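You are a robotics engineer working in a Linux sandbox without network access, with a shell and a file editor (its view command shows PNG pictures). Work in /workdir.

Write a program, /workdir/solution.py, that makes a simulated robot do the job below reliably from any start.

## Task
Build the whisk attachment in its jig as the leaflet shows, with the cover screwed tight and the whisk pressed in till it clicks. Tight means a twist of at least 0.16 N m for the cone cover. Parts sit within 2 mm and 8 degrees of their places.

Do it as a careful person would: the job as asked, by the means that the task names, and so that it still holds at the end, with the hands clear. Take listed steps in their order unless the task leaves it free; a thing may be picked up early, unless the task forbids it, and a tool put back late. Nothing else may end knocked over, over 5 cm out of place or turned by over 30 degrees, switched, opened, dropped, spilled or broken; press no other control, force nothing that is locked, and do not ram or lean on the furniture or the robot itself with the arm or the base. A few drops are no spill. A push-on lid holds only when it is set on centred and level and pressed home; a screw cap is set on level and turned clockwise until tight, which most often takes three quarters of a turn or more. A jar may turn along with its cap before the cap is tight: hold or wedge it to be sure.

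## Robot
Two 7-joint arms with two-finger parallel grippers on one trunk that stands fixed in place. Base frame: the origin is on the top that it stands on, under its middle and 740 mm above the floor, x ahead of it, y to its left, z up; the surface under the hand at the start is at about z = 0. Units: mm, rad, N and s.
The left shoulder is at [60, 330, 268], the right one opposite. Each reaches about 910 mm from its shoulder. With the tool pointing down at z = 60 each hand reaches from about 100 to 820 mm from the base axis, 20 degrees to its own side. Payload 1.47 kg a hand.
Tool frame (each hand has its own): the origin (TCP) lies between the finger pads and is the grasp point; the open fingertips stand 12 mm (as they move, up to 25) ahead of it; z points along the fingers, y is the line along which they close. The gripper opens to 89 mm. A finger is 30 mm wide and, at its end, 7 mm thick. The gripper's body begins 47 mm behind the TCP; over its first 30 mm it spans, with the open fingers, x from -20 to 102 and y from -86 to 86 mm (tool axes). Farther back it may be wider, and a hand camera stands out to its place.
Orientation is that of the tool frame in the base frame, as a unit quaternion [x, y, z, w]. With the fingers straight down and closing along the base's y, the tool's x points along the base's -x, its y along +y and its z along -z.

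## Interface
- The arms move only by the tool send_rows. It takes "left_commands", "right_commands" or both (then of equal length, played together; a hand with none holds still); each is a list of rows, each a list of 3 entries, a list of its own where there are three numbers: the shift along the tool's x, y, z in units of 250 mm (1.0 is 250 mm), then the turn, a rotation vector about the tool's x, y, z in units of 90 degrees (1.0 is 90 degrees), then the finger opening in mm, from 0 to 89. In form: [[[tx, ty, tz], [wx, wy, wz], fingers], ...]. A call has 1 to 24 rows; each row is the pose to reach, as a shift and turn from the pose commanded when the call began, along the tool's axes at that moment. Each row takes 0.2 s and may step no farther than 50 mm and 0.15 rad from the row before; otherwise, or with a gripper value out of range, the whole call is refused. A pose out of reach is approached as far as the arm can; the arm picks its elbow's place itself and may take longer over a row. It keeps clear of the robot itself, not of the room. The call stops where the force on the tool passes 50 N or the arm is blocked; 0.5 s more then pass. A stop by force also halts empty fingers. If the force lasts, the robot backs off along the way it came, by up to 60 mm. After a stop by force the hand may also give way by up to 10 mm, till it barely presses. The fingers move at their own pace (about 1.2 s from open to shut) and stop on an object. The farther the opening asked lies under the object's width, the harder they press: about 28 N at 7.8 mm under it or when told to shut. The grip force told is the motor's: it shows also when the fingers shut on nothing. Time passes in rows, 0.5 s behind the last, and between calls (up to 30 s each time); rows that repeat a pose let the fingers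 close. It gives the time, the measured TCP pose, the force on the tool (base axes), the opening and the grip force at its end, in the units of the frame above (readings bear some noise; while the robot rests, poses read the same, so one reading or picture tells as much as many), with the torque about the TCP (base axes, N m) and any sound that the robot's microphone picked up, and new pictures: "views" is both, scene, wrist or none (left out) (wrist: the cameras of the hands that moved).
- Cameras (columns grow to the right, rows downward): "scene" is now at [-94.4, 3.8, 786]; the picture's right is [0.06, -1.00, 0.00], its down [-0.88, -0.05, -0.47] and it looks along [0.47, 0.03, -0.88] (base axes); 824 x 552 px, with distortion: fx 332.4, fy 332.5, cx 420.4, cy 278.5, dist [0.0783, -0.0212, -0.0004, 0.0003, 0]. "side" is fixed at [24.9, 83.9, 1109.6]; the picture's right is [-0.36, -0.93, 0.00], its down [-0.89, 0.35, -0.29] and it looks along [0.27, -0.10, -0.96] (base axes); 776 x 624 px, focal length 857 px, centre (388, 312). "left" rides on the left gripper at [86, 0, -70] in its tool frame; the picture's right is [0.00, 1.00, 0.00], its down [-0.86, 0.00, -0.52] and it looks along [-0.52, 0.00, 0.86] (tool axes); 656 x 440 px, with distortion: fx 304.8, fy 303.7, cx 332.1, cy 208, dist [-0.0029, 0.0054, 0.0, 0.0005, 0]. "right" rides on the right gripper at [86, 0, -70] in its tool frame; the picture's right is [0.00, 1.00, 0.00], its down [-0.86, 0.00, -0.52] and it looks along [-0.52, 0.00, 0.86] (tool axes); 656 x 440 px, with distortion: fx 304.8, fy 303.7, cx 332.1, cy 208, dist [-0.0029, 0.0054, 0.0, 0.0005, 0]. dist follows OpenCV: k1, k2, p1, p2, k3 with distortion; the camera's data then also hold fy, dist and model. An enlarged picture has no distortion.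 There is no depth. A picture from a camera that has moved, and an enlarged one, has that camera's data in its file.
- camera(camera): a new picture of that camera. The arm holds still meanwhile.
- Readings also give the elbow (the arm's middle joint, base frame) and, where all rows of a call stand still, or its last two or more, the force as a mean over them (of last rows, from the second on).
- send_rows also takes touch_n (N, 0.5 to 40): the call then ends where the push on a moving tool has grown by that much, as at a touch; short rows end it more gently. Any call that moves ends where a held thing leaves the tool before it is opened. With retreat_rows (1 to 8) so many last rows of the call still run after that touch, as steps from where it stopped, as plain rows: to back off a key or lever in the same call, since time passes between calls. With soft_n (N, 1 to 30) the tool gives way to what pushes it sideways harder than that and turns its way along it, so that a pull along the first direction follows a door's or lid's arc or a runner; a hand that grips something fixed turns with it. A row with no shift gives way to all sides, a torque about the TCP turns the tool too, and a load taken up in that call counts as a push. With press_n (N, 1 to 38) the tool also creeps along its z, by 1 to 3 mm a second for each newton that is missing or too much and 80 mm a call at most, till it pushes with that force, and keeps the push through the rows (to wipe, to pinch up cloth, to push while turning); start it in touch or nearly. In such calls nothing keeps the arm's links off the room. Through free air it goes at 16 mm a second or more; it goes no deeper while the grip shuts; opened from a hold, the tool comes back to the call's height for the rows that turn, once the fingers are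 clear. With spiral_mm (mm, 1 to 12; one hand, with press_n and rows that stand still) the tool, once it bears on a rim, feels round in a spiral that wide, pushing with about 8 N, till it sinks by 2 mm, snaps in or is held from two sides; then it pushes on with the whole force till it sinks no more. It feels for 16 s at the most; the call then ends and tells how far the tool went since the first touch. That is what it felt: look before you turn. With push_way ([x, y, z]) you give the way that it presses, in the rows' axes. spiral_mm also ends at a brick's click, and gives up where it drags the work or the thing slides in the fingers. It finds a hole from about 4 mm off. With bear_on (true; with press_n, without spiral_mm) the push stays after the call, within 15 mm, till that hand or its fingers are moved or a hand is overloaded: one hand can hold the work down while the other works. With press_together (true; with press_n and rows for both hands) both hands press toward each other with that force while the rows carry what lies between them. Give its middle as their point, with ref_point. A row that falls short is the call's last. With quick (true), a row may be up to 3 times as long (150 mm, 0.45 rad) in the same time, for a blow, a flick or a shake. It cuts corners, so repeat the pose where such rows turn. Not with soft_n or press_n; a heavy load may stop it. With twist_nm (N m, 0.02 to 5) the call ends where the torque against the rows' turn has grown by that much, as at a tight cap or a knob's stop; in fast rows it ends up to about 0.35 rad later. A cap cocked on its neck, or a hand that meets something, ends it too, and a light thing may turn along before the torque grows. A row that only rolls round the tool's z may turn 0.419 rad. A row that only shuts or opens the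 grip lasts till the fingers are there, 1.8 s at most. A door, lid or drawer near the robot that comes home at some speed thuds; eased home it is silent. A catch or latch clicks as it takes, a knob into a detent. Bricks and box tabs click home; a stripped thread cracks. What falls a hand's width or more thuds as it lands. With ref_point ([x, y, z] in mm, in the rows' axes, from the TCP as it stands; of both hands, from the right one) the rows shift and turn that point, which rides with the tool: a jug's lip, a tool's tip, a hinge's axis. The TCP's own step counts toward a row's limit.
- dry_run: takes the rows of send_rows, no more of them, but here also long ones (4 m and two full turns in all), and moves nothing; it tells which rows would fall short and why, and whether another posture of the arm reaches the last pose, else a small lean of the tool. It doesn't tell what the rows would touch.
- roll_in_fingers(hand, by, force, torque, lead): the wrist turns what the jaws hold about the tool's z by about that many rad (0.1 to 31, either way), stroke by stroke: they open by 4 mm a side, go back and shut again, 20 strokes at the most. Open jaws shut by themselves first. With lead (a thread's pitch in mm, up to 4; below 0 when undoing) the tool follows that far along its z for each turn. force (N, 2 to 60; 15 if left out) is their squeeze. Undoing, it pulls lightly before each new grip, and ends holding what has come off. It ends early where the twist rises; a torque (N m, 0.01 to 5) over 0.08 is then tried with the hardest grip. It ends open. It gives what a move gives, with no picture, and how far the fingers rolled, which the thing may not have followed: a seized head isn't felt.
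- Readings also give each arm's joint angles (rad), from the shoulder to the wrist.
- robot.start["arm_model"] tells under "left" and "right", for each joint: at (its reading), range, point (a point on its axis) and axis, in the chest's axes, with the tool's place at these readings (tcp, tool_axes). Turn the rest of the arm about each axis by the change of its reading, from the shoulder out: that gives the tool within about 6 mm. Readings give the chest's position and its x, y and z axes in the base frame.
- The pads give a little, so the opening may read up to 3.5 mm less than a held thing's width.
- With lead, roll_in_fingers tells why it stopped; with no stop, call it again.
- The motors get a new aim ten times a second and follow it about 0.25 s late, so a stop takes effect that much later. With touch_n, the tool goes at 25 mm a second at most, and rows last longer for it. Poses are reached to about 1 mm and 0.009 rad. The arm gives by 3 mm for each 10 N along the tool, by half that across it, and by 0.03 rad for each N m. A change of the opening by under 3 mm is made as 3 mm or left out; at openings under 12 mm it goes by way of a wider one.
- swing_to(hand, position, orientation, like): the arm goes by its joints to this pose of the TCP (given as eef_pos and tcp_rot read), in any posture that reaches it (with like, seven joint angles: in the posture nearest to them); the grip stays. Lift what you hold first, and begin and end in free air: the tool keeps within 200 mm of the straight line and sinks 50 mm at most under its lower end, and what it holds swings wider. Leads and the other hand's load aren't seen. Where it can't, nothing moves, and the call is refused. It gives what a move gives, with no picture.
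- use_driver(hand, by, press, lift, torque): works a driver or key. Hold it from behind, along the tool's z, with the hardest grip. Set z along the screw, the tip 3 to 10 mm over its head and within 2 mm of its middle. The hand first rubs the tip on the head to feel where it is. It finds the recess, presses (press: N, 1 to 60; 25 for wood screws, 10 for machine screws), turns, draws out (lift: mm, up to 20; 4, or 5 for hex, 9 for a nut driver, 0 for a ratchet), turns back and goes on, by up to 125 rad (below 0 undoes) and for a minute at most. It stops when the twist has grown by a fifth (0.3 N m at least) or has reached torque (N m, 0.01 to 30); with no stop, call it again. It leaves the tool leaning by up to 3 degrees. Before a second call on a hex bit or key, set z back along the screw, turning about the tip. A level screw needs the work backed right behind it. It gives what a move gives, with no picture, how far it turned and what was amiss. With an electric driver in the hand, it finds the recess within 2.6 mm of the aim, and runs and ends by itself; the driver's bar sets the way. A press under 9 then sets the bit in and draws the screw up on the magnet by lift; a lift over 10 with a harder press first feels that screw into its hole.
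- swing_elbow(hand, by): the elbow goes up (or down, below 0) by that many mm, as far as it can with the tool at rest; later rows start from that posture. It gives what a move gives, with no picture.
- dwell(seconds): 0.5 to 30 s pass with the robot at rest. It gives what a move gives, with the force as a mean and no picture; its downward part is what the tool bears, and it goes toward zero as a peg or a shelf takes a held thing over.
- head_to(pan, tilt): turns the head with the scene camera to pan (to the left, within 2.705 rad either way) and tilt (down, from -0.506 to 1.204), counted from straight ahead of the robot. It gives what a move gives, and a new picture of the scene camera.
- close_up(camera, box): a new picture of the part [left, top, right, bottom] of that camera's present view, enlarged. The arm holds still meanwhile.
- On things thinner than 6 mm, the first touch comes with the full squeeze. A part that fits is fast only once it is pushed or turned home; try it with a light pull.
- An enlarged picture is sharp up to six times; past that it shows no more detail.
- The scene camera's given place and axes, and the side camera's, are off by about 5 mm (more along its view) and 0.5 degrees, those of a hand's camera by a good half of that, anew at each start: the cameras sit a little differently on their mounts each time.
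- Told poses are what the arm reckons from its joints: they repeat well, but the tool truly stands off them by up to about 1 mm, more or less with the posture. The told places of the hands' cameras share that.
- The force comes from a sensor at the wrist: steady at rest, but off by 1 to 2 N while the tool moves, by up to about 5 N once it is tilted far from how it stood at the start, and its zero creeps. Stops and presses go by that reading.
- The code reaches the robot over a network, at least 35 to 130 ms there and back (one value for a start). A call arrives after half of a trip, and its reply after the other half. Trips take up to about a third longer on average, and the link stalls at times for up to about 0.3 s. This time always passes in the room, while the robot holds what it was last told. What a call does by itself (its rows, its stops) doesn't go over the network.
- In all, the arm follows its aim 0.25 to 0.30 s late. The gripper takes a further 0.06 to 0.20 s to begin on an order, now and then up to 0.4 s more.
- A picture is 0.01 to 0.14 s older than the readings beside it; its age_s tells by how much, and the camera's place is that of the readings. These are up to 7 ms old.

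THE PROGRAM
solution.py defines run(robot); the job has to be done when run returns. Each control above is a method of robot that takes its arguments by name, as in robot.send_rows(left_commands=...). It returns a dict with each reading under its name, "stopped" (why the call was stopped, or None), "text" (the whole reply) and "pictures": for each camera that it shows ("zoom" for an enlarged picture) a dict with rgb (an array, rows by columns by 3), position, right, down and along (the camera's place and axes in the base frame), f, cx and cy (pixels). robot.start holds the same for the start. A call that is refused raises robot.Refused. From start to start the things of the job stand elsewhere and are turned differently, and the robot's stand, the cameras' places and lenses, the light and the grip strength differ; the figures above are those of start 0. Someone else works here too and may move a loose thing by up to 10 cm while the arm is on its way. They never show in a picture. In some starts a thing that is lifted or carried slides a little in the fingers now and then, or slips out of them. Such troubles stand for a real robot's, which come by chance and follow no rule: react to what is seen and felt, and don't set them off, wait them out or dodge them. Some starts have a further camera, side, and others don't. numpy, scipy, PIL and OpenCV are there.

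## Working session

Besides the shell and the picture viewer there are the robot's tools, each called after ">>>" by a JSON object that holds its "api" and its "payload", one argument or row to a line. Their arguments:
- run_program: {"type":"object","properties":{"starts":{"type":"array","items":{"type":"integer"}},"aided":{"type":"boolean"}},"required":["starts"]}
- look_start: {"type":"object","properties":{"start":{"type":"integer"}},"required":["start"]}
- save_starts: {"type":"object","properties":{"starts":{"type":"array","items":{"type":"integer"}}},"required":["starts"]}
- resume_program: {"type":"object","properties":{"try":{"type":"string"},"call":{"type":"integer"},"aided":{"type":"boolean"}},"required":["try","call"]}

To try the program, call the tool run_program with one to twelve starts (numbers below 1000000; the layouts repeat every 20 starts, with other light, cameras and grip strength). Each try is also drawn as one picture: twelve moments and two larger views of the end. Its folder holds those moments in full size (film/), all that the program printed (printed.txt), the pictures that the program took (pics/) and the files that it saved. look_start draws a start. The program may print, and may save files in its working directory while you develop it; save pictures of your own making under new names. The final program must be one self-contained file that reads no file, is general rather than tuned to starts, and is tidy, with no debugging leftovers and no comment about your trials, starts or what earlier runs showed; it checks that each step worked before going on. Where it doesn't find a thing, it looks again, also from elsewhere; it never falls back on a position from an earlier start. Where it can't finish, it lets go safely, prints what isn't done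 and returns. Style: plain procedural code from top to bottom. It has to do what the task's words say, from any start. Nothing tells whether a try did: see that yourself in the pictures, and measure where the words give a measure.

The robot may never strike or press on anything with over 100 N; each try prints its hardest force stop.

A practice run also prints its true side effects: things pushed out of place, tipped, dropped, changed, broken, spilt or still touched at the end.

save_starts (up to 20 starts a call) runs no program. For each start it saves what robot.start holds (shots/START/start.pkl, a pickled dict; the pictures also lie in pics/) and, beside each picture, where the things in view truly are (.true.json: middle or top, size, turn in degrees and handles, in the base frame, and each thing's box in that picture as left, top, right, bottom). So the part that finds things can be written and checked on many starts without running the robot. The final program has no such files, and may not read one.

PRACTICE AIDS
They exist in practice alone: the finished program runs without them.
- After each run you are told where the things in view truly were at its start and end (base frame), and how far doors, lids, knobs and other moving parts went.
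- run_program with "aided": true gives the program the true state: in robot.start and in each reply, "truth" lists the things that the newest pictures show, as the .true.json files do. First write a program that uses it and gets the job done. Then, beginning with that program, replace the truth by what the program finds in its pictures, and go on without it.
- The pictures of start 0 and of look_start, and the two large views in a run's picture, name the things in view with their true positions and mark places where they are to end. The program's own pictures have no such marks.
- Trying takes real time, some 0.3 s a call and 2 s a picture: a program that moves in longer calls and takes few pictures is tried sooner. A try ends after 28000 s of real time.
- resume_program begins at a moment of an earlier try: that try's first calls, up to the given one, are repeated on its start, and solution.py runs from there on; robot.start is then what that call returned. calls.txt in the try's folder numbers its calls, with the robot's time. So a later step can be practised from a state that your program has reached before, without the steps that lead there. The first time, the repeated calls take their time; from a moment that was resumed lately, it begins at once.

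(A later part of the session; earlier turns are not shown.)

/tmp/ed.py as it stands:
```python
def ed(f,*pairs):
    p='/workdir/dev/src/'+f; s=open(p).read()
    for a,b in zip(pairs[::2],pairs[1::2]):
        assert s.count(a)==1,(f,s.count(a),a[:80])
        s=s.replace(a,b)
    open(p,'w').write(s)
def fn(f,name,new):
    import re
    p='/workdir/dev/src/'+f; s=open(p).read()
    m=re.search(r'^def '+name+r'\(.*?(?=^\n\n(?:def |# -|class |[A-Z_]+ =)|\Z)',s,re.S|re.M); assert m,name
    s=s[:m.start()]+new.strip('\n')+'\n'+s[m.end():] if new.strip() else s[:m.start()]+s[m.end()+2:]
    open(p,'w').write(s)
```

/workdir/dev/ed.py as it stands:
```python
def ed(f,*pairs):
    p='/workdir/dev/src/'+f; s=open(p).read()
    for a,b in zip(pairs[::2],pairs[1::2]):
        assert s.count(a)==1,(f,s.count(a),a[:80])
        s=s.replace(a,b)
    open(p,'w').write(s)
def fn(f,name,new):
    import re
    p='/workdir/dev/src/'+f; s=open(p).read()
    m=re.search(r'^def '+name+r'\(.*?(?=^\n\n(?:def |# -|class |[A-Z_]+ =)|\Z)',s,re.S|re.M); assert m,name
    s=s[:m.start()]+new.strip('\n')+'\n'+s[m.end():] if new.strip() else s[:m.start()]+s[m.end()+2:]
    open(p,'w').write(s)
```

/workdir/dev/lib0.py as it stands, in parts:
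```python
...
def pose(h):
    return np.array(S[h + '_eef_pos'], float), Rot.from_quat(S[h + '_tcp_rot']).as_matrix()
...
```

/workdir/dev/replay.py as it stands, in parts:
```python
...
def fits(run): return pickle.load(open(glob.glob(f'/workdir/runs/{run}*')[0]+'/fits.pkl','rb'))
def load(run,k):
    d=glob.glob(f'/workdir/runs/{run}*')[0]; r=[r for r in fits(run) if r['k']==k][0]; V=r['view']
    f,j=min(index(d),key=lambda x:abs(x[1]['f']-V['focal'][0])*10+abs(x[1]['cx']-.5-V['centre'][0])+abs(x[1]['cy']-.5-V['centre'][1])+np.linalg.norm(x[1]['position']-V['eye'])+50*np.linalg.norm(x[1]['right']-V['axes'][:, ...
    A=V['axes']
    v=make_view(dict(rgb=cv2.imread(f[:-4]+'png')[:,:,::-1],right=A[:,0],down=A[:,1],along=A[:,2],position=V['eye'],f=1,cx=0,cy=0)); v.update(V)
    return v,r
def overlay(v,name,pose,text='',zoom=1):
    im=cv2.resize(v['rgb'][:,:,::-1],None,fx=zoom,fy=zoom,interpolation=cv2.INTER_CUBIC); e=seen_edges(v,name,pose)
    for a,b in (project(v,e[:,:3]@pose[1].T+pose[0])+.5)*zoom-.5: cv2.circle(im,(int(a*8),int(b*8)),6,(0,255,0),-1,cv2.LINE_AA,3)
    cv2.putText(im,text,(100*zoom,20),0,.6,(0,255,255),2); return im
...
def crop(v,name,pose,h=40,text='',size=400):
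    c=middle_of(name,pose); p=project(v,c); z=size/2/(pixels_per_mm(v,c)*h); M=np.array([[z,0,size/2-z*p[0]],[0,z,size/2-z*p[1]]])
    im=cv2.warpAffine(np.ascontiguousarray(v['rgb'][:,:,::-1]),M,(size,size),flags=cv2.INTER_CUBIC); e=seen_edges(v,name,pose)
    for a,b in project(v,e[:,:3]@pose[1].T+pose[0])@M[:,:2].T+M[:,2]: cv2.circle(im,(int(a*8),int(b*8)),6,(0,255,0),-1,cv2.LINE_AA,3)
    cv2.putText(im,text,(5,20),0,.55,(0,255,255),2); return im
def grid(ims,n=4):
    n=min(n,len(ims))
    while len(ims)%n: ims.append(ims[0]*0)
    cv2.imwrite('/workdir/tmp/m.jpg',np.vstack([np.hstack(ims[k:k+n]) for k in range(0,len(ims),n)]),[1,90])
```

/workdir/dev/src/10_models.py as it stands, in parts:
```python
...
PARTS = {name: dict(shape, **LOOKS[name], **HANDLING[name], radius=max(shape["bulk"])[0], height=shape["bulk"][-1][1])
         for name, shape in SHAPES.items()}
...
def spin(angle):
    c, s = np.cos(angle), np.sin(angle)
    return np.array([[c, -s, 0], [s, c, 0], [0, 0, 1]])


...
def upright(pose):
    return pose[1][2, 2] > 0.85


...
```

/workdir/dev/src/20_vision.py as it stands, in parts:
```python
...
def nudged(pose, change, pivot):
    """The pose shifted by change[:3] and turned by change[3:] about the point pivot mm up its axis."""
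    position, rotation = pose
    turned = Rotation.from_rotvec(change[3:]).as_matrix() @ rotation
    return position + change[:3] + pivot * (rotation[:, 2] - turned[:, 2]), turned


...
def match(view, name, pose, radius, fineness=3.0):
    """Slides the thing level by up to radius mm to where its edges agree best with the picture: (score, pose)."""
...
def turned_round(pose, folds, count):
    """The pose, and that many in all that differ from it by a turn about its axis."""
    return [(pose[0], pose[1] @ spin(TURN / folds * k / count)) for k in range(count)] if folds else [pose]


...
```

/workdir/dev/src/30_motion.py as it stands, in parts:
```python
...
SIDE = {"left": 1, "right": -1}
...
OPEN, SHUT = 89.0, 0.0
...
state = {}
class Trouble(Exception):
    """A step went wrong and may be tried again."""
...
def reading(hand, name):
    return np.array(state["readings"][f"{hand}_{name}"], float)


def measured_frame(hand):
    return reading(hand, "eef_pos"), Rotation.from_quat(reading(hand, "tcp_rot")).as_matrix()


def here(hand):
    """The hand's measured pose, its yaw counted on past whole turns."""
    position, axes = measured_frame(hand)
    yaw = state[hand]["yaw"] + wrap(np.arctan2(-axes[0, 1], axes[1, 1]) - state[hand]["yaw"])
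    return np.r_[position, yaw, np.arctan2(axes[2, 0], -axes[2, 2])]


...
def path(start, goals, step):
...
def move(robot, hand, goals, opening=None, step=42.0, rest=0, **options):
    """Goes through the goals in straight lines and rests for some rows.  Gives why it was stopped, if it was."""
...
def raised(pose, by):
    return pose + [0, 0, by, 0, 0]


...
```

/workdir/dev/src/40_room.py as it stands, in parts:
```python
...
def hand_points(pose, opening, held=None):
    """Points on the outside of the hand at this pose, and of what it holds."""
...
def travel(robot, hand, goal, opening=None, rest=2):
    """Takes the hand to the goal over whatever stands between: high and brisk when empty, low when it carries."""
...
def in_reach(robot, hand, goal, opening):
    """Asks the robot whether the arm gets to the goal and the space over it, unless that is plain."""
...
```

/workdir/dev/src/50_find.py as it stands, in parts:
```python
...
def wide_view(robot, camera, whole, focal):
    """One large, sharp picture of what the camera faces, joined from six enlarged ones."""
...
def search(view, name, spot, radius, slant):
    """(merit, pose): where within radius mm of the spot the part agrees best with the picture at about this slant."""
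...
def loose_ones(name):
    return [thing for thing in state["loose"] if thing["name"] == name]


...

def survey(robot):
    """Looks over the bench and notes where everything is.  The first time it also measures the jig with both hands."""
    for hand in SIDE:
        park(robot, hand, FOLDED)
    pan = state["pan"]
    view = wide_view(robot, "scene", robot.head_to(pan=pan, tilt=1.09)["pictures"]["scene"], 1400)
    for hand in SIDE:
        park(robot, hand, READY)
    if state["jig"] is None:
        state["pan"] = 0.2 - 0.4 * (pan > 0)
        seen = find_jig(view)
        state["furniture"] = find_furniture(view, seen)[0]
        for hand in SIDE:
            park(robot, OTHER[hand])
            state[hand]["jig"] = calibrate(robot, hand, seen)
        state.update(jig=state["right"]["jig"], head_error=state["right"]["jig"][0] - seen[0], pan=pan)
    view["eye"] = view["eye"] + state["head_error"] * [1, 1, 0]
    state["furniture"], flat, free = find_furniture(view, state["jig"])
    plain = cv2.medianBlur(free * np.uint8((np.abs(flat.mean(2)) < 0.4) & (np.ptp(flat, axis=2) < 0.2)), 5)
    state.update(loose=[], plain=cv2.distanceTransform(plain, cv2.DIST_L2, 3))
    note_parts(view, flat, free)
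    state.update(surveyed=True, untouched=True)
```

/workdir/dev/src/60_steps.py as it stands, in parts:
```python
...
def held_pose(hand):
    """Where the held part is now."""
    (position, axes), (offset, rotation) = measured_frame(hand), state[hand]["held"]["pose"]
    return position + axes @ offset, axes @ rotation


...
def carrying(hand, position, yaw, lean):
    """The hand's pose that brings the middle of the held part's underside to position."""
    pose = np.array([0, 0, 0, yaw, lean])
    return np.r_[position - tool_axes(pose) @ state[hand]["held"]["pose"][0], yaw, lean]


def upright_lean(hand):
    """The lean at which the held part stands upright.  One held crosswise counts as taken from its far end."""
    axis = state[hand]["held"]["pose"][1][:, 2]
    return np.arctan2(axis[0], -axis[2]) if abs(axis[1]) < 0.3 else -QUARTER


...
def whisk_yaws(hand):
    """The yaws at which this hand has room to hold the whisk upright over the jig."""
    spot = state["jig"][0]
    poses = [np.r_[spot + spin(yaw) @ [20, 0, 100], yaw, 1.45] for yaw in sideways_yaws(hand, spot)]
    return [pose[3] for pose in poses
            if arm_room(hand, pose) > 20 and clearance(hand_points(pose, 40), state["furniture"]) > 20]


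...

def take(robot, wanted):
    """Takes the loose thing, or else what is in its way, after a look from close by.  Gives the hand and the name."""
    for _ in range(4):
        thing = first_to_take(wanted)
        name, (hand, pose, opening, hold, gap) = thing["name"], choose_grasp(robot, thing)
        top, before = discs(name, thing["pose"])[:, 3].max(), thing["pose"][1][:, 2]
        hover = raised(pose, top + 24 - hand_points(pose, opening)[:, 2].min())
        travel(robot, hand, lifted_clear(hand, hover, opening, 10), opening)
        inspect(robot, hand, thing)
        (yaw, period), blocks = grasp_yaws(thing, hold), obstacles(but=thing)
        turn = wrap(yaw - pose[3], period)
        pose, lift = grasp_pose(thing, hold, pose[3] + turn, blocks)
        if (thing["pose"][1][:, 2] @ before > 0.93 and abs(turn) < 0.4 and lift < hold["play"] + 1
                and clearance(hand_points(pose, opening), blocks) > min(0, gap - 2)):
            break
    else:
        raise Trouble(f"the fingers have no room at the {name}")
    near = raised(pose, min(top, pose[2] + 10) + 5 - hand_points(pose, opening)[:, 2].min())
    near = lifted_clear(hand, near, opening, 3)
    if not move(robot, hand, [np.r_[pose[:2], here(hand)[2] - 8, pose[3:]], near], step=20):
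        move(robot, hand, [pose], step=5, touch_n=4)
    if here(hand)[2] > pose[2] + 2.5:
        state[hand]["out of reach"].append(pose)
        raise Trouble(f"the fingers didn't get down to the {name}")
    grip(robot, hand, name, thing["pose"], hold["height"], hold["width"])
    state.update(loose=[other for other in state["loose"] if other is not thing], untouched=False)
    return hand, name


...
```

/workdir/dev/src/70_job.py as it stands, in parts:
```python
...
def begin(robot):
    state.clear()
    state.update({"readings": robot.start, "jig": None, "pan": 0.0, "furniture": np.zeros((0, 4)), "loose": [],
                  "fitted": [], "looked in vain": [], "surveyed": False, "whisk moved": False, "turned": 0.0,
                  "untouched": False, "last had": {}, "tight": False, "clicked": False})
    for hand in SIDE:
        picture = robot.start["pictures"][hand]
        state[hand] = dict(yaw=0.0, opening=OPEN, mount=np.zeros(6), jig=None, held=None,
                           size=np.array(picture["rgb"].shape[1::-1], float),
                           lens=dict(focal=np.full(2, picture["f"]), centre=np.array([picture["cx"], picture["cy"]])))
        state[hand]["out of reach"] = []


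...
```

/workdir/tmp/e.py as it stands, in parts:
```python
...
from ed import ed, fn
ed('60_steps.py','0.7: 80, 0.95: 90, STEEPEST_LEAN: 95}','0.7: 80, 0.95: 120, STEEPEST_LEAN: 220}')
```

```bash
cd /workdir; export OMP_NUM_THREADS=1; python - <<'E'
import sys; sys.path.insert(0,'dev')
from ed import *
ed('60_steps.py', '''def take(robot, wanted):''', '''def gauge_height(robot, hand, pose):
    """Touches the bench with the open fingertips, and sets them truly as high over it as the pose has them."""
    tips = hand_points(pose, reading(hand, "width"))[:, 2].min()
    move(robot, hand, [raised(pose, -tips - 2.5)], step=2, touch_n=3)
    move(robot, hand, [raised(here(hand), max(0, min(tips, pose[2] + 0.5 - here(hand)[2])))], step=2.5, rest=1)


def take(robot, wanted):''',
'''        raise Trouble(f"the fingers didn't get down to the {name}")
''','''        raise Trouble(f"the fingers didn't get down to the {name}")
    if upright(thing["pose"]) and hold["height"] < 6 and hold["lean"] == 0:
        gauge_height(robot, hand, pose)
''')
E
grep -n "insert_whisk" -A22 runs/049_start224/log.txt | cut -c1-200 | head -70
```

```text
383:[290] >> insert_whisk right
384-[291] dry every row is in reach
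385-[292] send r 550.8 353.6 -127.0 50.6 y-63.5 l41.0 F 1.5 0.1 -0.7 T 0.12 q -1.3 1.1 1.3 2.6 -0.6 0.7 -1.4 g 0.4 w 14.0  
386-[293] send r 553.3 351.5 -79.1 130.6 y-69.1 l83.1 F 2.0 -0.2 -1.7 T 0.24 q -1.4 1.6 1.3 2.5 -0.3 0.8 -1.7 g 27.1 w 14.0  
387-[294]   fit 117 whisk 343.3 -57.4 98.1 y174.0 t0.6 s 0.56
388-[295]   fit 118 spindle 380.9 -0.2 47.7 y-76.0 t0.0 s 0.94
389-[295]   fit 119 spindle 380.9 -0.5 48.0 y-6.7 t0.0 s 0.93
390-[296] send r 556.7 388.3 -22.1 122.5 y-69.1 l83.2 F 2.1 0.0 -1.3 T 0.28 q -1.1 1.7 1.3 2.4 -0.3 0.7 -1.6 g 26.6 w 14.0  
391-[297] send r 558.6 389.3 -22.1 114.4 y-69.1 l83.6 F 2.1 -0.5 -1.2 T 0.25 q -1.1 1.7 1.3 2.3 -0.3 0.7 -1.6 g 26.4 w 14.0 touch=3 stopped in row 7 (right hand): TOUCH
392-[298] send r 575.8 389.8 -21.1 110.2 y-68.9 l84.2 F 1.0 -0.4 6.9 T 0.31 q -1.1 1.7 1.3 2.3 -0.3 0.7 -1.7 g 27.3 w 14.0 press=8 spira=3 the right tool went since the first touch: [0.4, 1.4, -2.3]
393-[299] send r 577.0 391.1 -21.9 110.7 y-69.5 l83.7 F 2.3 0.1 -0.7 T 0.26 q -1.1 1.7 1.3 2.3 -0.3 0.7 -1.7 g 27.2 w 14.0 touch=3 stopped in row 3 (right hand): TOUCH
394-[300] send r 578.8 390.7 -22.0 109.5 y-69.3 l83.8 F 1.1 -2.5 13.8 T 0.34 q -1.1 1.7 1.2 2.3 -0.3 0.7 -1.7 g 27.2 w 14.0 press=14 
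395-[301] send r 580.6 390.6 -22.1 109.1 y-69.3 l84.2 F 0.6 -4.2 19.8 T 0.33 q -1.1 1.7 1.2 2.3 -0.3 0.7 -1.7 g 27.1 w 13.6 press=20 
396-[302] send r 582.4 390.5 -22.0 108.0 y-69.3 l84.2 F 1.1 -4.2 21.2 T 0.31 q -1.1 1.7 1.2 2.3 -0.3 0.7 -1.7 g 27.1 w 13.6 press=23 
397-[303] send r 584.2 390.3 -21.8 104.1 y-69.3 l84.5 F 2.3 -2.3 25.6 T 0.28 q -1.1 1.7 1.2 2.3 -0.3 0.7 -1.7 g 27.1 w 13.6 press=26 
398-[304] send r 585.7 392.2 -20.0 101.2 y-69.7 l83.6 F 4.5 4.1 17.8 T 0.19 q -1.1 1.7 1.2 2.3 -0.3 0.7 -1.7 g 0.1 w 39.6  
399-[305] send r 587.7 417.6 -92.6 102.1 y-70.0 l82.4 F 2.4 -0.1 -1.0 T 0.32 q -1.3 1.7 1.3 2.3 -0.3 0.9 -1.7 g 0.1 w 39.6  
400-[306]   fit 120 whisk 384.8 4.8 75.6 y173.2 t0.7 s 0.15
401-[306] TROUBLE the whisk doesn't stand in the spindle
402-[306] MARK trouble
403-[306] >> survey
404-[307] swin l 589.6 330.2 460.0 320.2 y74.5 l0.1 F 0.5 -0.2 0.0 T -0.01 q 0.8 -1.0 -0.7 2.3 -0.6 1.7 -1.6 g 0.0 w 30.0  
405-[308] send r 593.0 331.2 -460.4 318.9 y-74.5 l-0.1 F 1.1 0.5 0.0 T -0.01 q -2.2 1.1 2.4 2.3 -0.7 1.8 -1.5 g 0.1 w 39.6  
--
435:[336] >> insert_whisk right
436-[337] dry every row is in reach
437-[338] send r 645.1 353.0 -78.5 131.0 y-69.2 l82.2 F 2.2 0.0 -1.1 T 0.28 q -0.7 0.5 0.8 2.4 1.1 1.3 -2.7 g 27.0 w 14.0  
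438-[339] send r 646.1 351.8 -79.5 131.9 y-69.1 l82.2 F 1.9 -0.2 -1.4 T 0.26 q -0.7 0.5 0.8 2.4 1.1 1.3 -2.7 g 27.0 w 14.0  
439-[340]   fit 123 whisk 344.8 -63.4 99.1 y138.1 t0.6 s 0.73
440-[341]   fit 124 spindle 379.2 -5.4 46.6 y93.3 t0.0 s 0.15
441-[342] send r 648.6 386.8 -16.4 124.0 y-68.9 l82.5 F 2.3 0.0 -1.2 T 0.3 q -0.5 0.6 0.8 2.3 1.1 1.1 -2.6 g 26.8 w 14.0  
442-[343] send r 651.5 387.0 -16.8 105.7 y-68.9 l82.5 F 2.2 0.5 -0.3 T 0.29 q -0.5 0.7 0.8 2.3 1.1 1.1 -2.6 g 26.6 w 14.0 touch=3 stopped in row 10 (right hand): TOUCH
443-[344] send r 653.4 386.0 -12.6 102.9 y-69.0 l83.5 F 1.8 4.3 13.4 T 0.24 q -0.5 0.7 0.8 2.2 1.1 1.1 -2.7 g 27.0 w 14.0 press=14 
444-[345] send r 655.2 386.0 -12.4 102.9 y-69.0 l83.5 F 1.5 4.0 19.0 T 0.24 q -0.5 0.7 0.8 2.2 1.1 1.1 -2.7 g 26.9 w 14.0 press=20 
445-[346] send r 657.0 385.9 -12.2 102.8 y-68.9 l83.3 F 1.6 3.4 21.9 T 0.26 q -0.5 0.7 0.8 2.2 1.1 1.1 -2.7 g 26.7 w 14.0 press=23 
446-[347] send r 658.8 386.3 -11.8 102.7 y-68.7 l83.2 F 0.9 2.6 25.2 T 0.3 q -0.5 0.7 0.8 2.2 1.1 1.1 -2.7 g 26.8 w 14.0 press=26 
447-[348] send r 660.7 386.0 -11.8 102.7 y-68.7 l83.1 F 0.9 2.8 30.6 T 0.23 q -0.5 0.7 0.8 2.2 1.1 1.1 -2.7 g 26.7 w 14.0 press=30 
448-[349] send r 662.1 387.6 -19.5 97.7 y-69.1 l83.0 F 2.2 0.8 14.6 T 0.21 q -0.5 0.7 0.8 2.2 1.1 1.1 -2.7 g 0.0 w 39.2  
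449-[350] send r 664.1 414.2 -92.3 101.7 y-69.3 l82.4 F 1.9 -0.6 -1.0 T 0.24 q -0.6 0.7 0.7 2.2 0.9 1.3 -2.6 g 0.4 w 39.6  
450-[351]   fit 125 whisk 376.8 1.6 75.9 y139.2 t0.3 s 0.12
451-[351] TROUBLE the whisk doesn't stand in the spindle
452-[351] MARK trouble
453-[351] >> survey
454-[352] swin l 666.8 330.1 459.9 319.5 y74.4 l-0.2 F 0.3 0.2 0.0 T -0.02 q 0.8 -1.0 -0.7 2.3 -0.6 1.7 -1.6 g 0.1 w 30.0  
455-[353] send r 670.3 330.5 -459.9 320.6 y-74.4 l0.0 F 1.4 0.6 0.2 T -0.01 q -1.0 -0.7 0.4 2.3 0.2 1.5 -2.6 g 0.0 w 39.6  heard: thud, thud
456-[354] swin r 673.1 330.0 -459.4 319.4 y-74.5 l-0.1 F 1.1 0.4 0.7 T 0.0 q 0.8 -1.0 -0.7 2.3 -0.6 1.7 -1.6 g 0.2 w 39.6  
457-[355] head r 674.2 329.7 -459.5 319.8 y-74.6 l-0.1 F 1.3 0.5 0.2 T -0.01 q 0.8 -1.0 -0.7 2.3 -0.6 1.7 -1.6 g 0.1 w 39.6 pan=0.0 tilt=1.09 
--
468:[368] >> insert_whisk right
469-[369] dry every row is in reach
470-[370] send r 695.3 326.4 -452.2 46.8 y-104.6 l14.5 F 0.9 0.5 -0.5 T 0.01 q -0.4 -0.1 -0.1 2.8 0.4 0.6 -2.2 g 22.2 w 0.0  stops so far: 1, the hardest at 50 N | stopped in row 7 (right hand): the f
471-[370] TROUBLE the whisk slipped out of the fingers
472-[370] MARK trouble
473-[370] >> survey
474-[371] swin l 697.7 330.6 459.8 319.8 y74.6 l0.0 F 0.6 -0.1 0.2 T -0.01 q 0.8 -1.0 -0.7 2.3 -0.6 1.7 -1.6 g 0.0 w 30.0  stops so far: 1, the hardest at 50 N
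475-[372] send r 700.5 329.5 -460.1 320.4 y-74.3 l-0.2 F 1.5 0.3 0.3 T -0.01 q -0.4 -0.6 -0.0 2.3 -0.0 1.4 -2.3 g 22.2 w 0.0  stops so far: 1, the hardest at 50 N
476-[373] swin r 702.7 330.4 -460.2 319.3 y-74.6 l-0.2 F 1.1 0.3 0.4 T -0.01 q 0.8 -1.0 -0.7 2.3 -0.6 1.7 -1.6 g 21.9 w 0.0  stops so far: 1, the hardest at 50 N
477-[374] head r 703.8 330.1 -460.1 319.5 y-74.6 l-0.2 F 1.2 0.3 0.4 T -0.01 q 0.8 -1.0 -0.7 2.3 -0.6 1.7 -1.6 g 22.0 w 0.0 pan=0.0 tilt=1.09 stops so far: 1, the hardest at 50 N
478-[381] swin l 707.8 330.3 459.8 319.4 y74.2 l-0.2 F 0.6 -0.1 0.2 T -0.01 q -0.4 -0.6 -0.0 2.3 -0.0 1.4 -2.3 g 0.0 w 30.0  stops so far: 1, the hardest at 50 N
479-[382] swin r 710.0 330.1 -459.7 319.4 y-74.3 l0.0 F 1.2 0.4 0.3 T -0.01 q -0.4 -0.6 -0.0 2.3 -0.0 1.4 -2.3 g 22.2 w 0.0  stops so far: 1, the hardest at 50 N
480-[382] NOTED 3s whisk 310 -504 T83 MISSING []
481-[382] >> take whisk
482-[383] send r 717.8 318.2 -476.1 96.9 y-106.4 l0.3 F 1.3 0.6 0.2 T -0.01 q -0.6 -0.4 0.1 2.8 0.0 0.7 -1.8 g 0.1 w 28.0  stops so far: 1, the hardest at 50 N
483-[384]   srchw 311.1 -506.6 5.5 y75.2 t82.6 1.15
484-[384]   fit 127 whisk 311.1 -506.1 5.6 y75.0 t82.8 s 0.51
485-[385] send r 719.5 318.6 -476.7 67.3 y-105.2 l-0.4 F 1.4 0.2 0.4 T -0.01 q -0.6 -0.3 0.1 2.8 0.0 0.6 -1.8 g 0.1 w 28.0  stops so far: 1, the hardest at 50 N
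486-[386] send r 721.9 319.4 -477.8 26.6 y-104.7 l0.3 F 1.2 0.3 0.2 T -0.01 q -0.6 -0.1 0.0 2.9 0.0 0.4 -1.9 g 0.1 w 28.0 touch=4 stops so far: 1, the hardest at 50 N
487-[387] send r 723.4 319.3 -477.7 27.3 y-104.5 l0.3 F 1.1 0.5 0.2 T 0.0 q -0.6 -0.1 0.0 2.9 0.0 0.4 -1.9 g 27.1 w 14.0  stops so far: 1, the hardest at 50 N
488:[387] >> insert_whisk right
489-[388] dry every row is in reach
```

```bash
cd /workdir; export OMP_NUM_THREADS=1; cat > tmp/w1.py <<'E'
import sys,re; sys.path.insert(0,'dev')
from replay import *
cases=[]
for f in sorted(glob.glob('runs/04[3-9]*/log.txt')):
    run=f.split('/')[1]
    if not os.path.exists(f'runs/{run}/fits.pkl'): continue
    on=False; last=None
    for l in open(f):
        if '>>' in l: on='insert_whisk' in l
        m=re.match(r'\[\d+\] send (\w) \S+ (\S+) (\S+) (\S+) y(\S+) l(\S+).* w (\S+)',l)
        if m: last=[float(x) for x in m.groups()[1:]]
        m=re.match(r'\[(\d+)\]   fit (\d+) whisk .* s (\S+)',l)
        if on and m and last[5]<20:
            if cases and cases[-1][0]==run and cases[-1][1]==int(m[1]): continue
            cases.append((run,int(m[1]),int(m[2]),float(m[3]),last))
print(len(cases)); pickle.dump(cases,open('tmp/wcases.pkl','wb'))
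print(' '.join(f'{c[0][:3]}/{c[0][-3:]}:{c[2]}:{c[3]}' for c in cases))
ims=[]
for run,k in (('049_start224',117),('049_start224',123),('049_start221',None),('049_start230',None)):
    k=k or [c[2] for c in cases if c[0]==run][0]
    v,r=load(run,k); ims.append(overlay(v,'whisk',r['out'],f"{r['share']:.2f}"))
grid(ims,2)
E
python tmp/w1.py
```

```text
39
044/160:95:0.63 044/161:139:0.66 044/162:102:0.72 044/163:110:0.55 044/167:113:0.7 044/170:102:0.67 044/171:93:0.67 044/174:109:0.7 044/175:92:0.67 044/178:92:0.68 046/128:22:0.62 047/200:121:0.7 047/201:118:0.59 047/202:160:0.71 047/206:120:0.71 047/208:639:0.63 047/209:342:0.59 047/213:137:0.64 048/207:153:0.63 048/210:170:0.64 048/211:148:0.74 048/214:162:0.62 048/215:110:0.66 048/216:134:0.68 048/218:351:0.66 048/219:103:0.67 049/221:112:0.72 049/222:119:0.69 049/224:117:0.56 049/224:123:0.73 049/224:128:0.65 049/224:133:0.69 049/225:956:0.58 049/226:124:0.64 049/227:98:0.66 049/228:112:0.59 049/229:108:0.62 049/230:117:0.66 049/231:102:0.68
```

View /workdir/tmp/m.jpg

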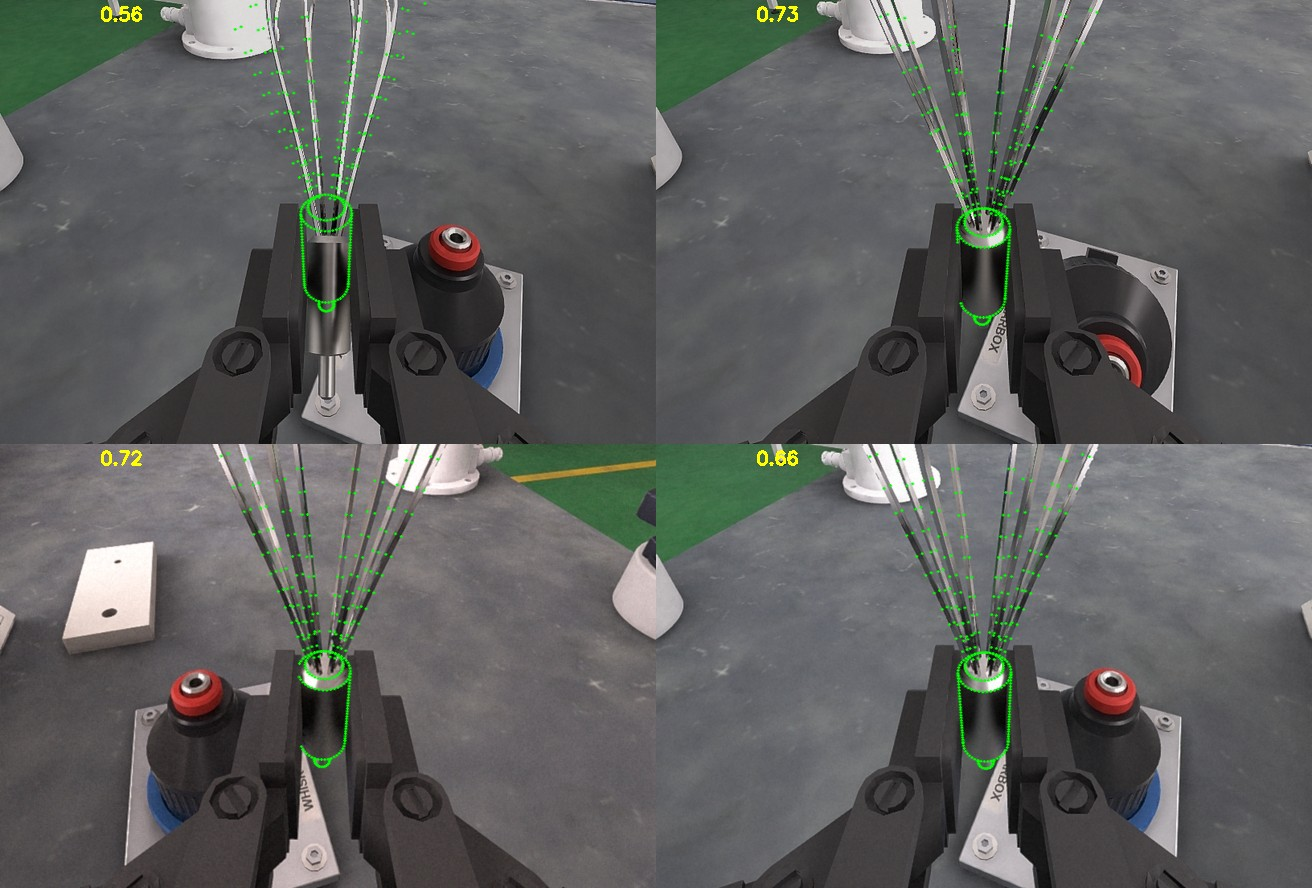

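```bash
cd /workdir; export OMP_NUM_THREADS=1; cat > tmp/w2.py <<'E'
import sys,re; sys.path.insert(0,'dev')
from replay import *
cases=pickle.load(open('tmp/wcases.pkl','rb'))
tips=np.arange(-1.2,1.21,0.15)
print(' '*16,' '.join(f'{t:4.1f}' for t in tips))
for run,call,k,share,last in cases[::2]+[c for c in cases if c[0]=='049_start224']:
    v,r=load(run,k); guess=r['pose']; across=spin(np.radians(last[3]))[:,1]
    t0=time.process_time(); sc=[]
    for tip in tips:
        pose=nudged(guess,np.r_[0,0,0,tip*across],26)
        sc.append(max(match(v,'whisk',p,10,1.6)[0] for p in turned_round(pose,8,5)))
    print(f'{run[:3]}/{run[-3:]}:{k:4d} {share:.2f}',' '.join(f'{s*100:4.0f}' for s in sc),f'{time.process_time()-t0:.1f}s')
E
python tmp/w2.py
```

```text
                 -1.2 -1.1 -0.9 -0.8 -0.6 -0.5 -0.3 -0.2 -0.0  0.1  0.3  0.4  0.6  0.7  0.9  1.0  1.2
044/160:  95 0.63   36   34   37   38   43   43   43   47   49   34   27   23   15   26   26   37   36 0.4s
044/162: 102 0.72   42   42   43   41   38   40   42   43   45   34   24   22   17   23   21   28   29 0.5s
044/167: 113 0.70   42   46   46   41   42   42   42   40   42   30   23   20   18   18   23   25   23 0.4s
044/171:  93 0.67   37   38   39   35   38   39   40   42   42   33   23   19   21   19   22   28   25 0.4s
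044/175:  92 0.67   41   40   44   41   44   48   44   46   45   36   25   24   22   20   32   32   32 0.4s
046/128:  22 0.62   43   42   42   40   46   45   47   45   45   35   24   22   19   24   29   34   33 0.4s
047/201: 118 0.59   36   35   35   34   41   45   45   45   53   42   34   22   17   22   28   30   34 0.4s
047/206: 120 0.71   36   37   38   36   38   40   43   49   43   35   25   16   25   21   23   30   27 0.4s
047/209: 342 0.59   41   43   44   42   42   42   47   48   48   35   26   19   17   20   29   32   29 0.4s
048/207: 153 0.63   46   46   47   43   46   46   48   48   44   36   26   20   17   21   26   35   32 0.4s
048/211: 148 0.74   38   40   40   38   40   41   41   44   43   33   26   19   19   19   26   28   25 0.5s
048/215: 110 0.66   42   41   43   40   43   44   47   46   47   38   26   21   19   22   30   31   34 0.5s
048/218: 351 0.66   40   41   41   37   40   42   42   46   43   34   24   19   29   26   23   27   27 0.5s
049/221: 112 0.72   39   44   45   41   43   44   47   48   49   36   27   16   29   21   18   30   32 0.5s
049/224: 117 0.56   39   39   37   34   35   42   44   41   37   31   27   22   21   19   28   32   31 0.5s
049/224: 128 0.65   41   43   44   39   41   46   46   48   43   39   30   21   31   24   23   31   30 0.4s
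049/225: 956 0.58   39   39   40   37   38   41   42   45   47   37   29   21   25   24   24   31   31 0.4s
049/227:  98 0.66   43   42   42   40   41   43   46   47   44   35   29   19   27   21   26   31   31 0.4s
049/229: 108 0.62   40   39   42   39   42   44   44   49   53   35   29   25   16   20   23   31   28 0.4s
049/231: 102 0.68   41   40   42   41   46   46   48   48   47   38   27   19   20   24   28   33   31 0.5s
049/224: 117 0.56   39   39   37   34   35   42   44   41   37   31   27   22   21   19   28   32   31 0.5s
049/224: 123 0.73   42   41   43   44   42   48   49   51   49   39   27   26   20   24   24   32   33 0.4s
049/224: 128 0.65   41   43   44   39   41   46   46   48   43   39   30   21   31   24   23   31   30 0.4s
049/224: 133 0.69   43   45   44   40   41   45   45   48   46   36   29   24   30   23   24   33   29 0.5s
```

```bash
cd /workdir; export OMP_NUM_THREADS=1; cat > tmp/w3.py <<'E'
import sys,re,pickle
for run,call,k,share,last in pickle.load(open('tmp/wcases.pkl','rb')):
    rows=[];z0=None
    for l in open(f'runs/{run}/log.txt'):
        m=re.match(r'\[(\d+)\] send (\w) \S+ (\S+) (\S+) (\S+) y(\S+) l(\S+) F (\S+) (\S+) (\S+).* w (\S+) (.*)',l)
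        if m and call<int(m[1])<call+11 and float(m[11])<20:
            z=float(m[5])
            if z0 is None: z0=z-15; continue
            rows.append(f"{z-z0:.1f}{'S' if 'spira' in l else 'P'+re.search('press=(.*?) ',l+' ')[1].strip() if 'press' in l else 't'}({float(m[8]):.0f},{float(m[9]):.0f}){'*' if 'heard' in l else ''}")
        elif m and call<int(m[1]): break
    print(run[:3]+'/'+run[-3:],' '.join(rows))
E
python tmp/w3.py
```

```text
044/160 0.8t(-1,-0) 0.5P14(-2,-2) -0.8P20(-2,-2)*
044/161 9.5t(0,1) -1.0S(-0,2) -0.6t(-0,2) -1.4P14(-1,1) -2.3P20(-2,4)*
044/162 1.3t(0,-1) 0.9P14(-2,-4) 0.2P20(-3,-4)*
044/163 10.4t(-2,-1) 0.6S(-3,-1) 0.6t(-2,-2) 0.6P14(-3,-2) -0.6P20(-4,-4)*
044/167 1.7t(-0,0) 1.2P14(-2,-3) 0.5P20(-3,-4)*
044/170 8.4t(0,1) -1.4S(2,1) -1.2t(1,2) -1.7P14(1,0) -2.6P20(-0,-1)*
044/171 1.6t(-2,-1) 1.1P14(-4,1) 0.3P20(-4,2)*
044/174 10.9t(0,1) 0.7S(2,3) 1.0t(1,1) 0.3P14(4,2) -0.6P20(3,2)*
044/175 0.5t(0,-1) 0.1P14(-2,-3) -0.9P20(-3,-4)*
044/178 11.8t(-0,0) 1.9S(-6,0) 1.9t(-2,-0) 1.6P14(-6,-4) 0.4P20(-7,-6)*
046/128 9.7t(2,-0) 0.2S(1,4) 0.4t(1,1) 0.2P10(1,4)
047/200 2.3t(-3,-2) 1.8P14(-3,-3) 0.8P20(-3,-5)*
047/201 10.4t(0,0) -1.7S(-0,0) -1.7t(0,-0) -2.2P14(-2,3) -3.4P20(-3,4)*
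047/202 1.7t(0,-0) 1.3P14(-1,-1) 0.2P20(-2,-3)*
047/206 11.0t(-2,2) 1.0S(2,0) 1.3t(1,2) 0.7P14(2,-1) -0.4P20(2,-0)*
047/208 11.0t(3,-0) 1.3S(3,-2) 1.4t(2,-1) 1.4P14(2,-2) 0.1P20(3,-4)*
047/209 10.3t(0,0) 0.0S(-1,-2) 0.3t(1,0) 0.0P14(-0,-2) -1.1P20(-1,-3)*
047/213 0.9t(-0,0) 0.6P14(-0,-1) -0.3P20(-1,-3)*
048/207 0.9t(0,1) 0.4P14(-2,-3) -0.8P20(-3,-4)*Traceback (most recent call last):
  File "/workdir/tmp/w3.py", line 9, in <module>
    rows.append(f"{z-z0:.1f}{'S' if 'spira' in l else 'P'+re.search('press=(.*?) ',l+' ')[1].strip() if 'press' in l else 't'}({float(m[8]):.0f},{float(m[9]):.0f}){'*' if 'heard' in l else ''}")
                                                          ~~~~~~~~~~~~~~~~~~~~~~~~~~~~~~~^^^
TypeError: 'NoneType' object is not subscriptable
```

```bash
cd /workdir; export OMP_NUM_THREADS=1; cat > tmp/w4.py <<'E'
import sys,re; sys.path.insert(0,'dev')
from replay import *
cases=pickle.load(open('tmp/wcases.pkl','rb'))
PARTS['ferrule']=dict(PARTS['whisk'],wires=False,folds=0)
tips=np.arange(-1.2,1.21,0.15)
print(' '*16,' '.join(f'{t:4.1f}' for t in tips))
ims=[]
for run,call,k,share,last in cases:
    v,r=load(run,k); guess=r['pose']; across=spin(np.radians(last[3]))[:,1]
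    t0=time.process_time(); sc=[];ps=[]
    for tip in tips:
        pose=nudged(guess,np.r_[0,0,0,tip*across],26)
        s,p=match(v,'ferrule',pose,14,2)
        sc.append(s); ps.append(p)
    b=int(np.argmax(sc))
    print(f'{run[:3]}/{run[-3:]}:{k:4d} {share:.2f}',' '.join(f'{s*100:3.0f}'+('*' if i==b else ' ') for i,s in enumerate(sc)),f'{time.process_time()-t0:.1f}s')
    if run=='049_start224' or len(ims)<8: ims.append(crop(v,'ferrule',(ps[b][0],ps[b][1]),90,f'{tips[b]:.2f}',330))
grid(ims,4)
E
python tmp/w4.py
```

```text
                 -1.2 -1.1 -0.9 -0.8 -0.6 -0.5 -0.3 -0.2 -0.0  0.1  0.3  0.4  0.6  0.7  0.9  1.0  1.2
044/160:  95 0.63  16   12   15   25   13   14   12   16   26*  10   -8    4   12   21    9   20   15  0.1s
044/161: 139 0.66  11   12   13   34*  23   22   25   24   20   21   19   19   31   28   26   26   29  0.1s
044/162: 102 0.72  27   14   25   30   17   14   17   19   33*  29   19   31   22    9   21    9    9  0.1s
044/163: 110 0.55  28    7    7   21   19   20    9   14   17   -4    6   29*  20   19   -4   14   15  0.1s
044/167: 113 0.70  28   21   26   28   17   24   23   24   21   22   24   33*  22    5   21   23   19  0.1s
044/170: 102 0.67  13    7   12   35*  24   15   19   15   16    6   13   -1   34   28    5   12   25  0.1s
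044/171:  93 0.67  25   22   19   27   19   28*  18   17   26   28   20    1    3    5    9   11    2  0.1s
044/174: 109 0.70  18    3    5   19   17   13   17   10   13    0   18   12   18   36*   2    6   12  0.1s
044/175:  92 0.67  23   10   15   30*  10   22   12   16   25   10   -6   10   21   13    3   12    2  0.1s
044/178:  92 0.68  24   24   25   28*  22   17   18   14   23   24   18    4    2    5    7    5   20  0.1s
046/128:  22 0.62  28    9   17   29*  17   13   15   16    3   -1   -5    0    5    9    7   10    5  0.1s
047/200: 121 0.70  11   -0    5   24   11    9   15   21   20    6   -6    5   35*  22    8   19   16  0.1s
047/201: 118 0.59  -4   22   25   24    5   19   10   14   31*  20    5    9    9   15   19   14   20  0.1s
047/202: 160 0.71  26   21   17   27   24   17   13   19   25   22   23    4   32*  22   24   11   24  0.1s
047/206: 120 0.71  28   12   22   30*  19   26   18   27   20   24   11   12   27   29   24   10   19  0.1s
047/208: 639 0.63  26    9    9   30*  19   18   17   11   18    0   -4   25   21   16    4   11    5  0.1s
047/209: 342 0.59  15   -1    4   19   16   14   15   30*  29    5   -4   14   16   15   15   15    6  0.1s
047/213: 137 0.64  25   13   16   31*  13   18   16   13   24   11  -14   11   12   16   -1   16    7  0.1s
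048/207: 153 0.63  28   14   16   29*  22   20   16   16   18    5   -5   21   20   11    5    9   -2  0.1s
048/210: 170 0.64  22   13   16   31*  20   18   20   26   12    7   -6    4   23   10   -2   16   16  0.1s
048/211: 148 0.74  28    8   15   26   20   30*  14   20   17   16    3    5    7   15   10   14   18  0.1s
048/214: 162 0.62  25   19   24   21   10   15   11    4   25*  -2  -13    8   10   11   13    9   10  0.1s
048/215: 110 0.66   8   -1    9   18    5   11   14   17   24*  13   -4    2    8   12    5   16   -2  0.1s
048/216: 134 0.68  17    8   10   26   22   19   18   20   29    4   -3   12   39*  21    8   10   -7  0.1s
048/218: 351 0.66  22   16   20   32   12   18    8   17    9   22   15   21   41*  21   20   11   18  0.1s
048/219: 103 0.67  28   19   21   28   27   17   17   16    7   23    3    4   28   32*   6   25   24  0.1s
049/221: 112 0.72  27   16   14   32   19   18   24   23   23   23   18   24   37*  17    6   17   19  0.1s
049/222: 119 0.69  36*  19   22   36   19   22   21   17   22    8    1   20   21   21    9   15   -3  0.1s
049/224: 117 0.56   2   16   33*  23    7   15   -6   -4   -0   -2  -15  -18    4   22    5    4   -6  0.1s
049/224: 123 0.73  21   13   21   28*  15   18   14   15   24    3   -7   17    3   21    2   12    0  0.1s
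049/224: 128 0.65  18    5   13   23   15   15   12   18   13   11  -13   -6   37*  30    1   10   14  0.1s
049/224: 133 0.69  27   16   22   31   19   22   17   19   22    8  -16   16   34*  32    5    0   -5  0.1s
049/225: 956 0.58  15   23    1    7    7   15   15   24   27    8    3   21   39*  33   12   21   17  0.1s
049/226: 124 0.64  -2   -2    8   21*   9   14   12   20   21    0   18    1    6   11    5   14    6  0.1s
049/227:  98 0.66  18    8    9   28   14   13   17   15   16    5  -10   23   36*  21   10    4   20  0.1s
049/228: 112 0.59  27   15   19   29*  15   17   16   15   24   23   17    2   12   18    5   19   11  0.1s
049/229: 108 0.62  11    2    1   11   14   10   14    9   33*  -3   18   14   26   23    8   13    9  0.1s
049/230: 117 0.66  28*  14   22   26   17   18   13   18   22   17    4    5    8   25   10   17    9  0.1s
049/231: 102 0.68  29   12   21   33*  17   16   19   24   20    0   -4   -4    3    8    6    9    5  0.1s
```

```bash
cd /workdir; export OMP_NUM_THREADS=1; cat dev/build.py; python - <<'E'
import sys; sys.path.insert(0,'dev')
from ed import *
ed('50_find.py','''def survey(robot):''','''def head_view(robot):
    """A large picture of the bench from the head's camera, as far as it is known how that camera sits."""
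    view = wide_view(robot, "scene", robot.head_to(pan=state["pan"], tilt=1.09)["pictures"]["scene"], 1400)
    return dict(view, eye=view["eye"] + state["head error"])


def survey(robot):''',
'''    pan = state["pan"]
    view = wide_view(robot, "scene", robot.head_to(pan=pan, tilt=1.09)["pictures"]["scene"], 1400)
''','''    pan, view = state["pan"], head_view(robot)
''',
'''        state.update(jig=state["right"]["jig"], head_error=state["right"]["jig"][0] - seen[0], pan=pan)
    view["eye"] = view["eye"] + state["head_error"] * [1, 1, 0]
''','''        state.update({"jig": state["right"]["jig"], "head error": state["right"]["jig"][0] - seen[0], "pan": pan})
        view["eye"] = view["eye"] + state["head error"]
''')
ed('70_job.py','''"untouched": False, "last had": {}, "tight": False, "clicked": False})''','''"untouched": False, "last had": {}, "tight": False, "clicked": False, "head error": np.zeros(3)})''')
E
grep -n "head_error" -r dev/src dev/*.py | head
cat > tmp/wprobe.py <<'E'

def shoot(robot, hand, tag):
    v = head_view(robot)
    pickle.dump(dict(view={q: w for q, w in v.items() if q not in ('image', 'fields')}, guess=held_pose(hand), frame=measured_frame(hand)), open(f'head_{tag}.pkl', 'wb'))
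def work(robot):
    survey(robot)
    hand, name = take(robot, loose_ones("whisk")[0])
    if name != "whisk" or not 1.3 < upright_lean(hand) < 1.65: print("skip", name); return
    spot = state["jig"][0]
    for k, yaw in enumerate(whisk_yaws(hand)[:2]):
        look = carrying(hand, np.r_[spot[:2], 98] + spin(yaw) @ [45, 55 * SIDE[hand], 0], yaw, upright_lean(hand))
        if in_reach(robot, hand, look, SHUT):
            travel(robot, hand, look)
            shoot(robot, hand, k)
E
python dev/build.py tmp/wprobe.py; ls runs/049_start224/state*
```

```text
import sys,glob,base64,zlib
# build.py [extra.py ...] [--resume run call] [--final]
a=sys.argv[1:]
src=''.join(open(f).read() for f in sorted(glob.glob('/workdir/dev/src/*.py')))
if '--final' in a:
    open('/workdir/solution.py','w').write(src.rstrip()+'\n'); sys.exit()
res='None'
if '--resume' in a:
    i=a.index('--resume'); run,call=a[i+1],int(a[i+2]); del a[i:i+3]
    res=repr((call,base64.b64encode(zlib.compress(open(glob.glob(f'/workdir/runs/{run}*')[0]+f'/state_{call}.pkl','rb').read())).decode()))
open('/workdir/solution.py','w').write(src+''.join(open(f).read() for f in a)+f'\nRESUME = {res}\n'+open('/workdir/dev/debug.py').read())
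runs/049_start224/state_102.pkl
runs/049_start224/state_120.pkl
runs/049_start224/state_137.pkl
runs/049_start224/state_152.pkl
runs/049_start224/state_168.pkl
runs/049_start224/state_184.pkl
runs/049_start224/state_203.pkl
runs/049_start224/state_222.pkl
runs/049_start224/state_238.pkl
runs/049_start224/state_258.pkl
runs/049_start224/state_282.pkl
runs/049_start224/state_306.pkl
runs/049_start224/state_331.pkl
runs/049_start224/state_351.pkl
runs/049_start224/state_370.pkl
runs/049_start224/state_398.pkl
runs/049_start224/state_424.pkl
runs/049_start224/state_440.pkl
runs/049_start224/state_48.pkl
runs/049_start224/state_68.pkl
runs/049_start224/state_85.pkl
```

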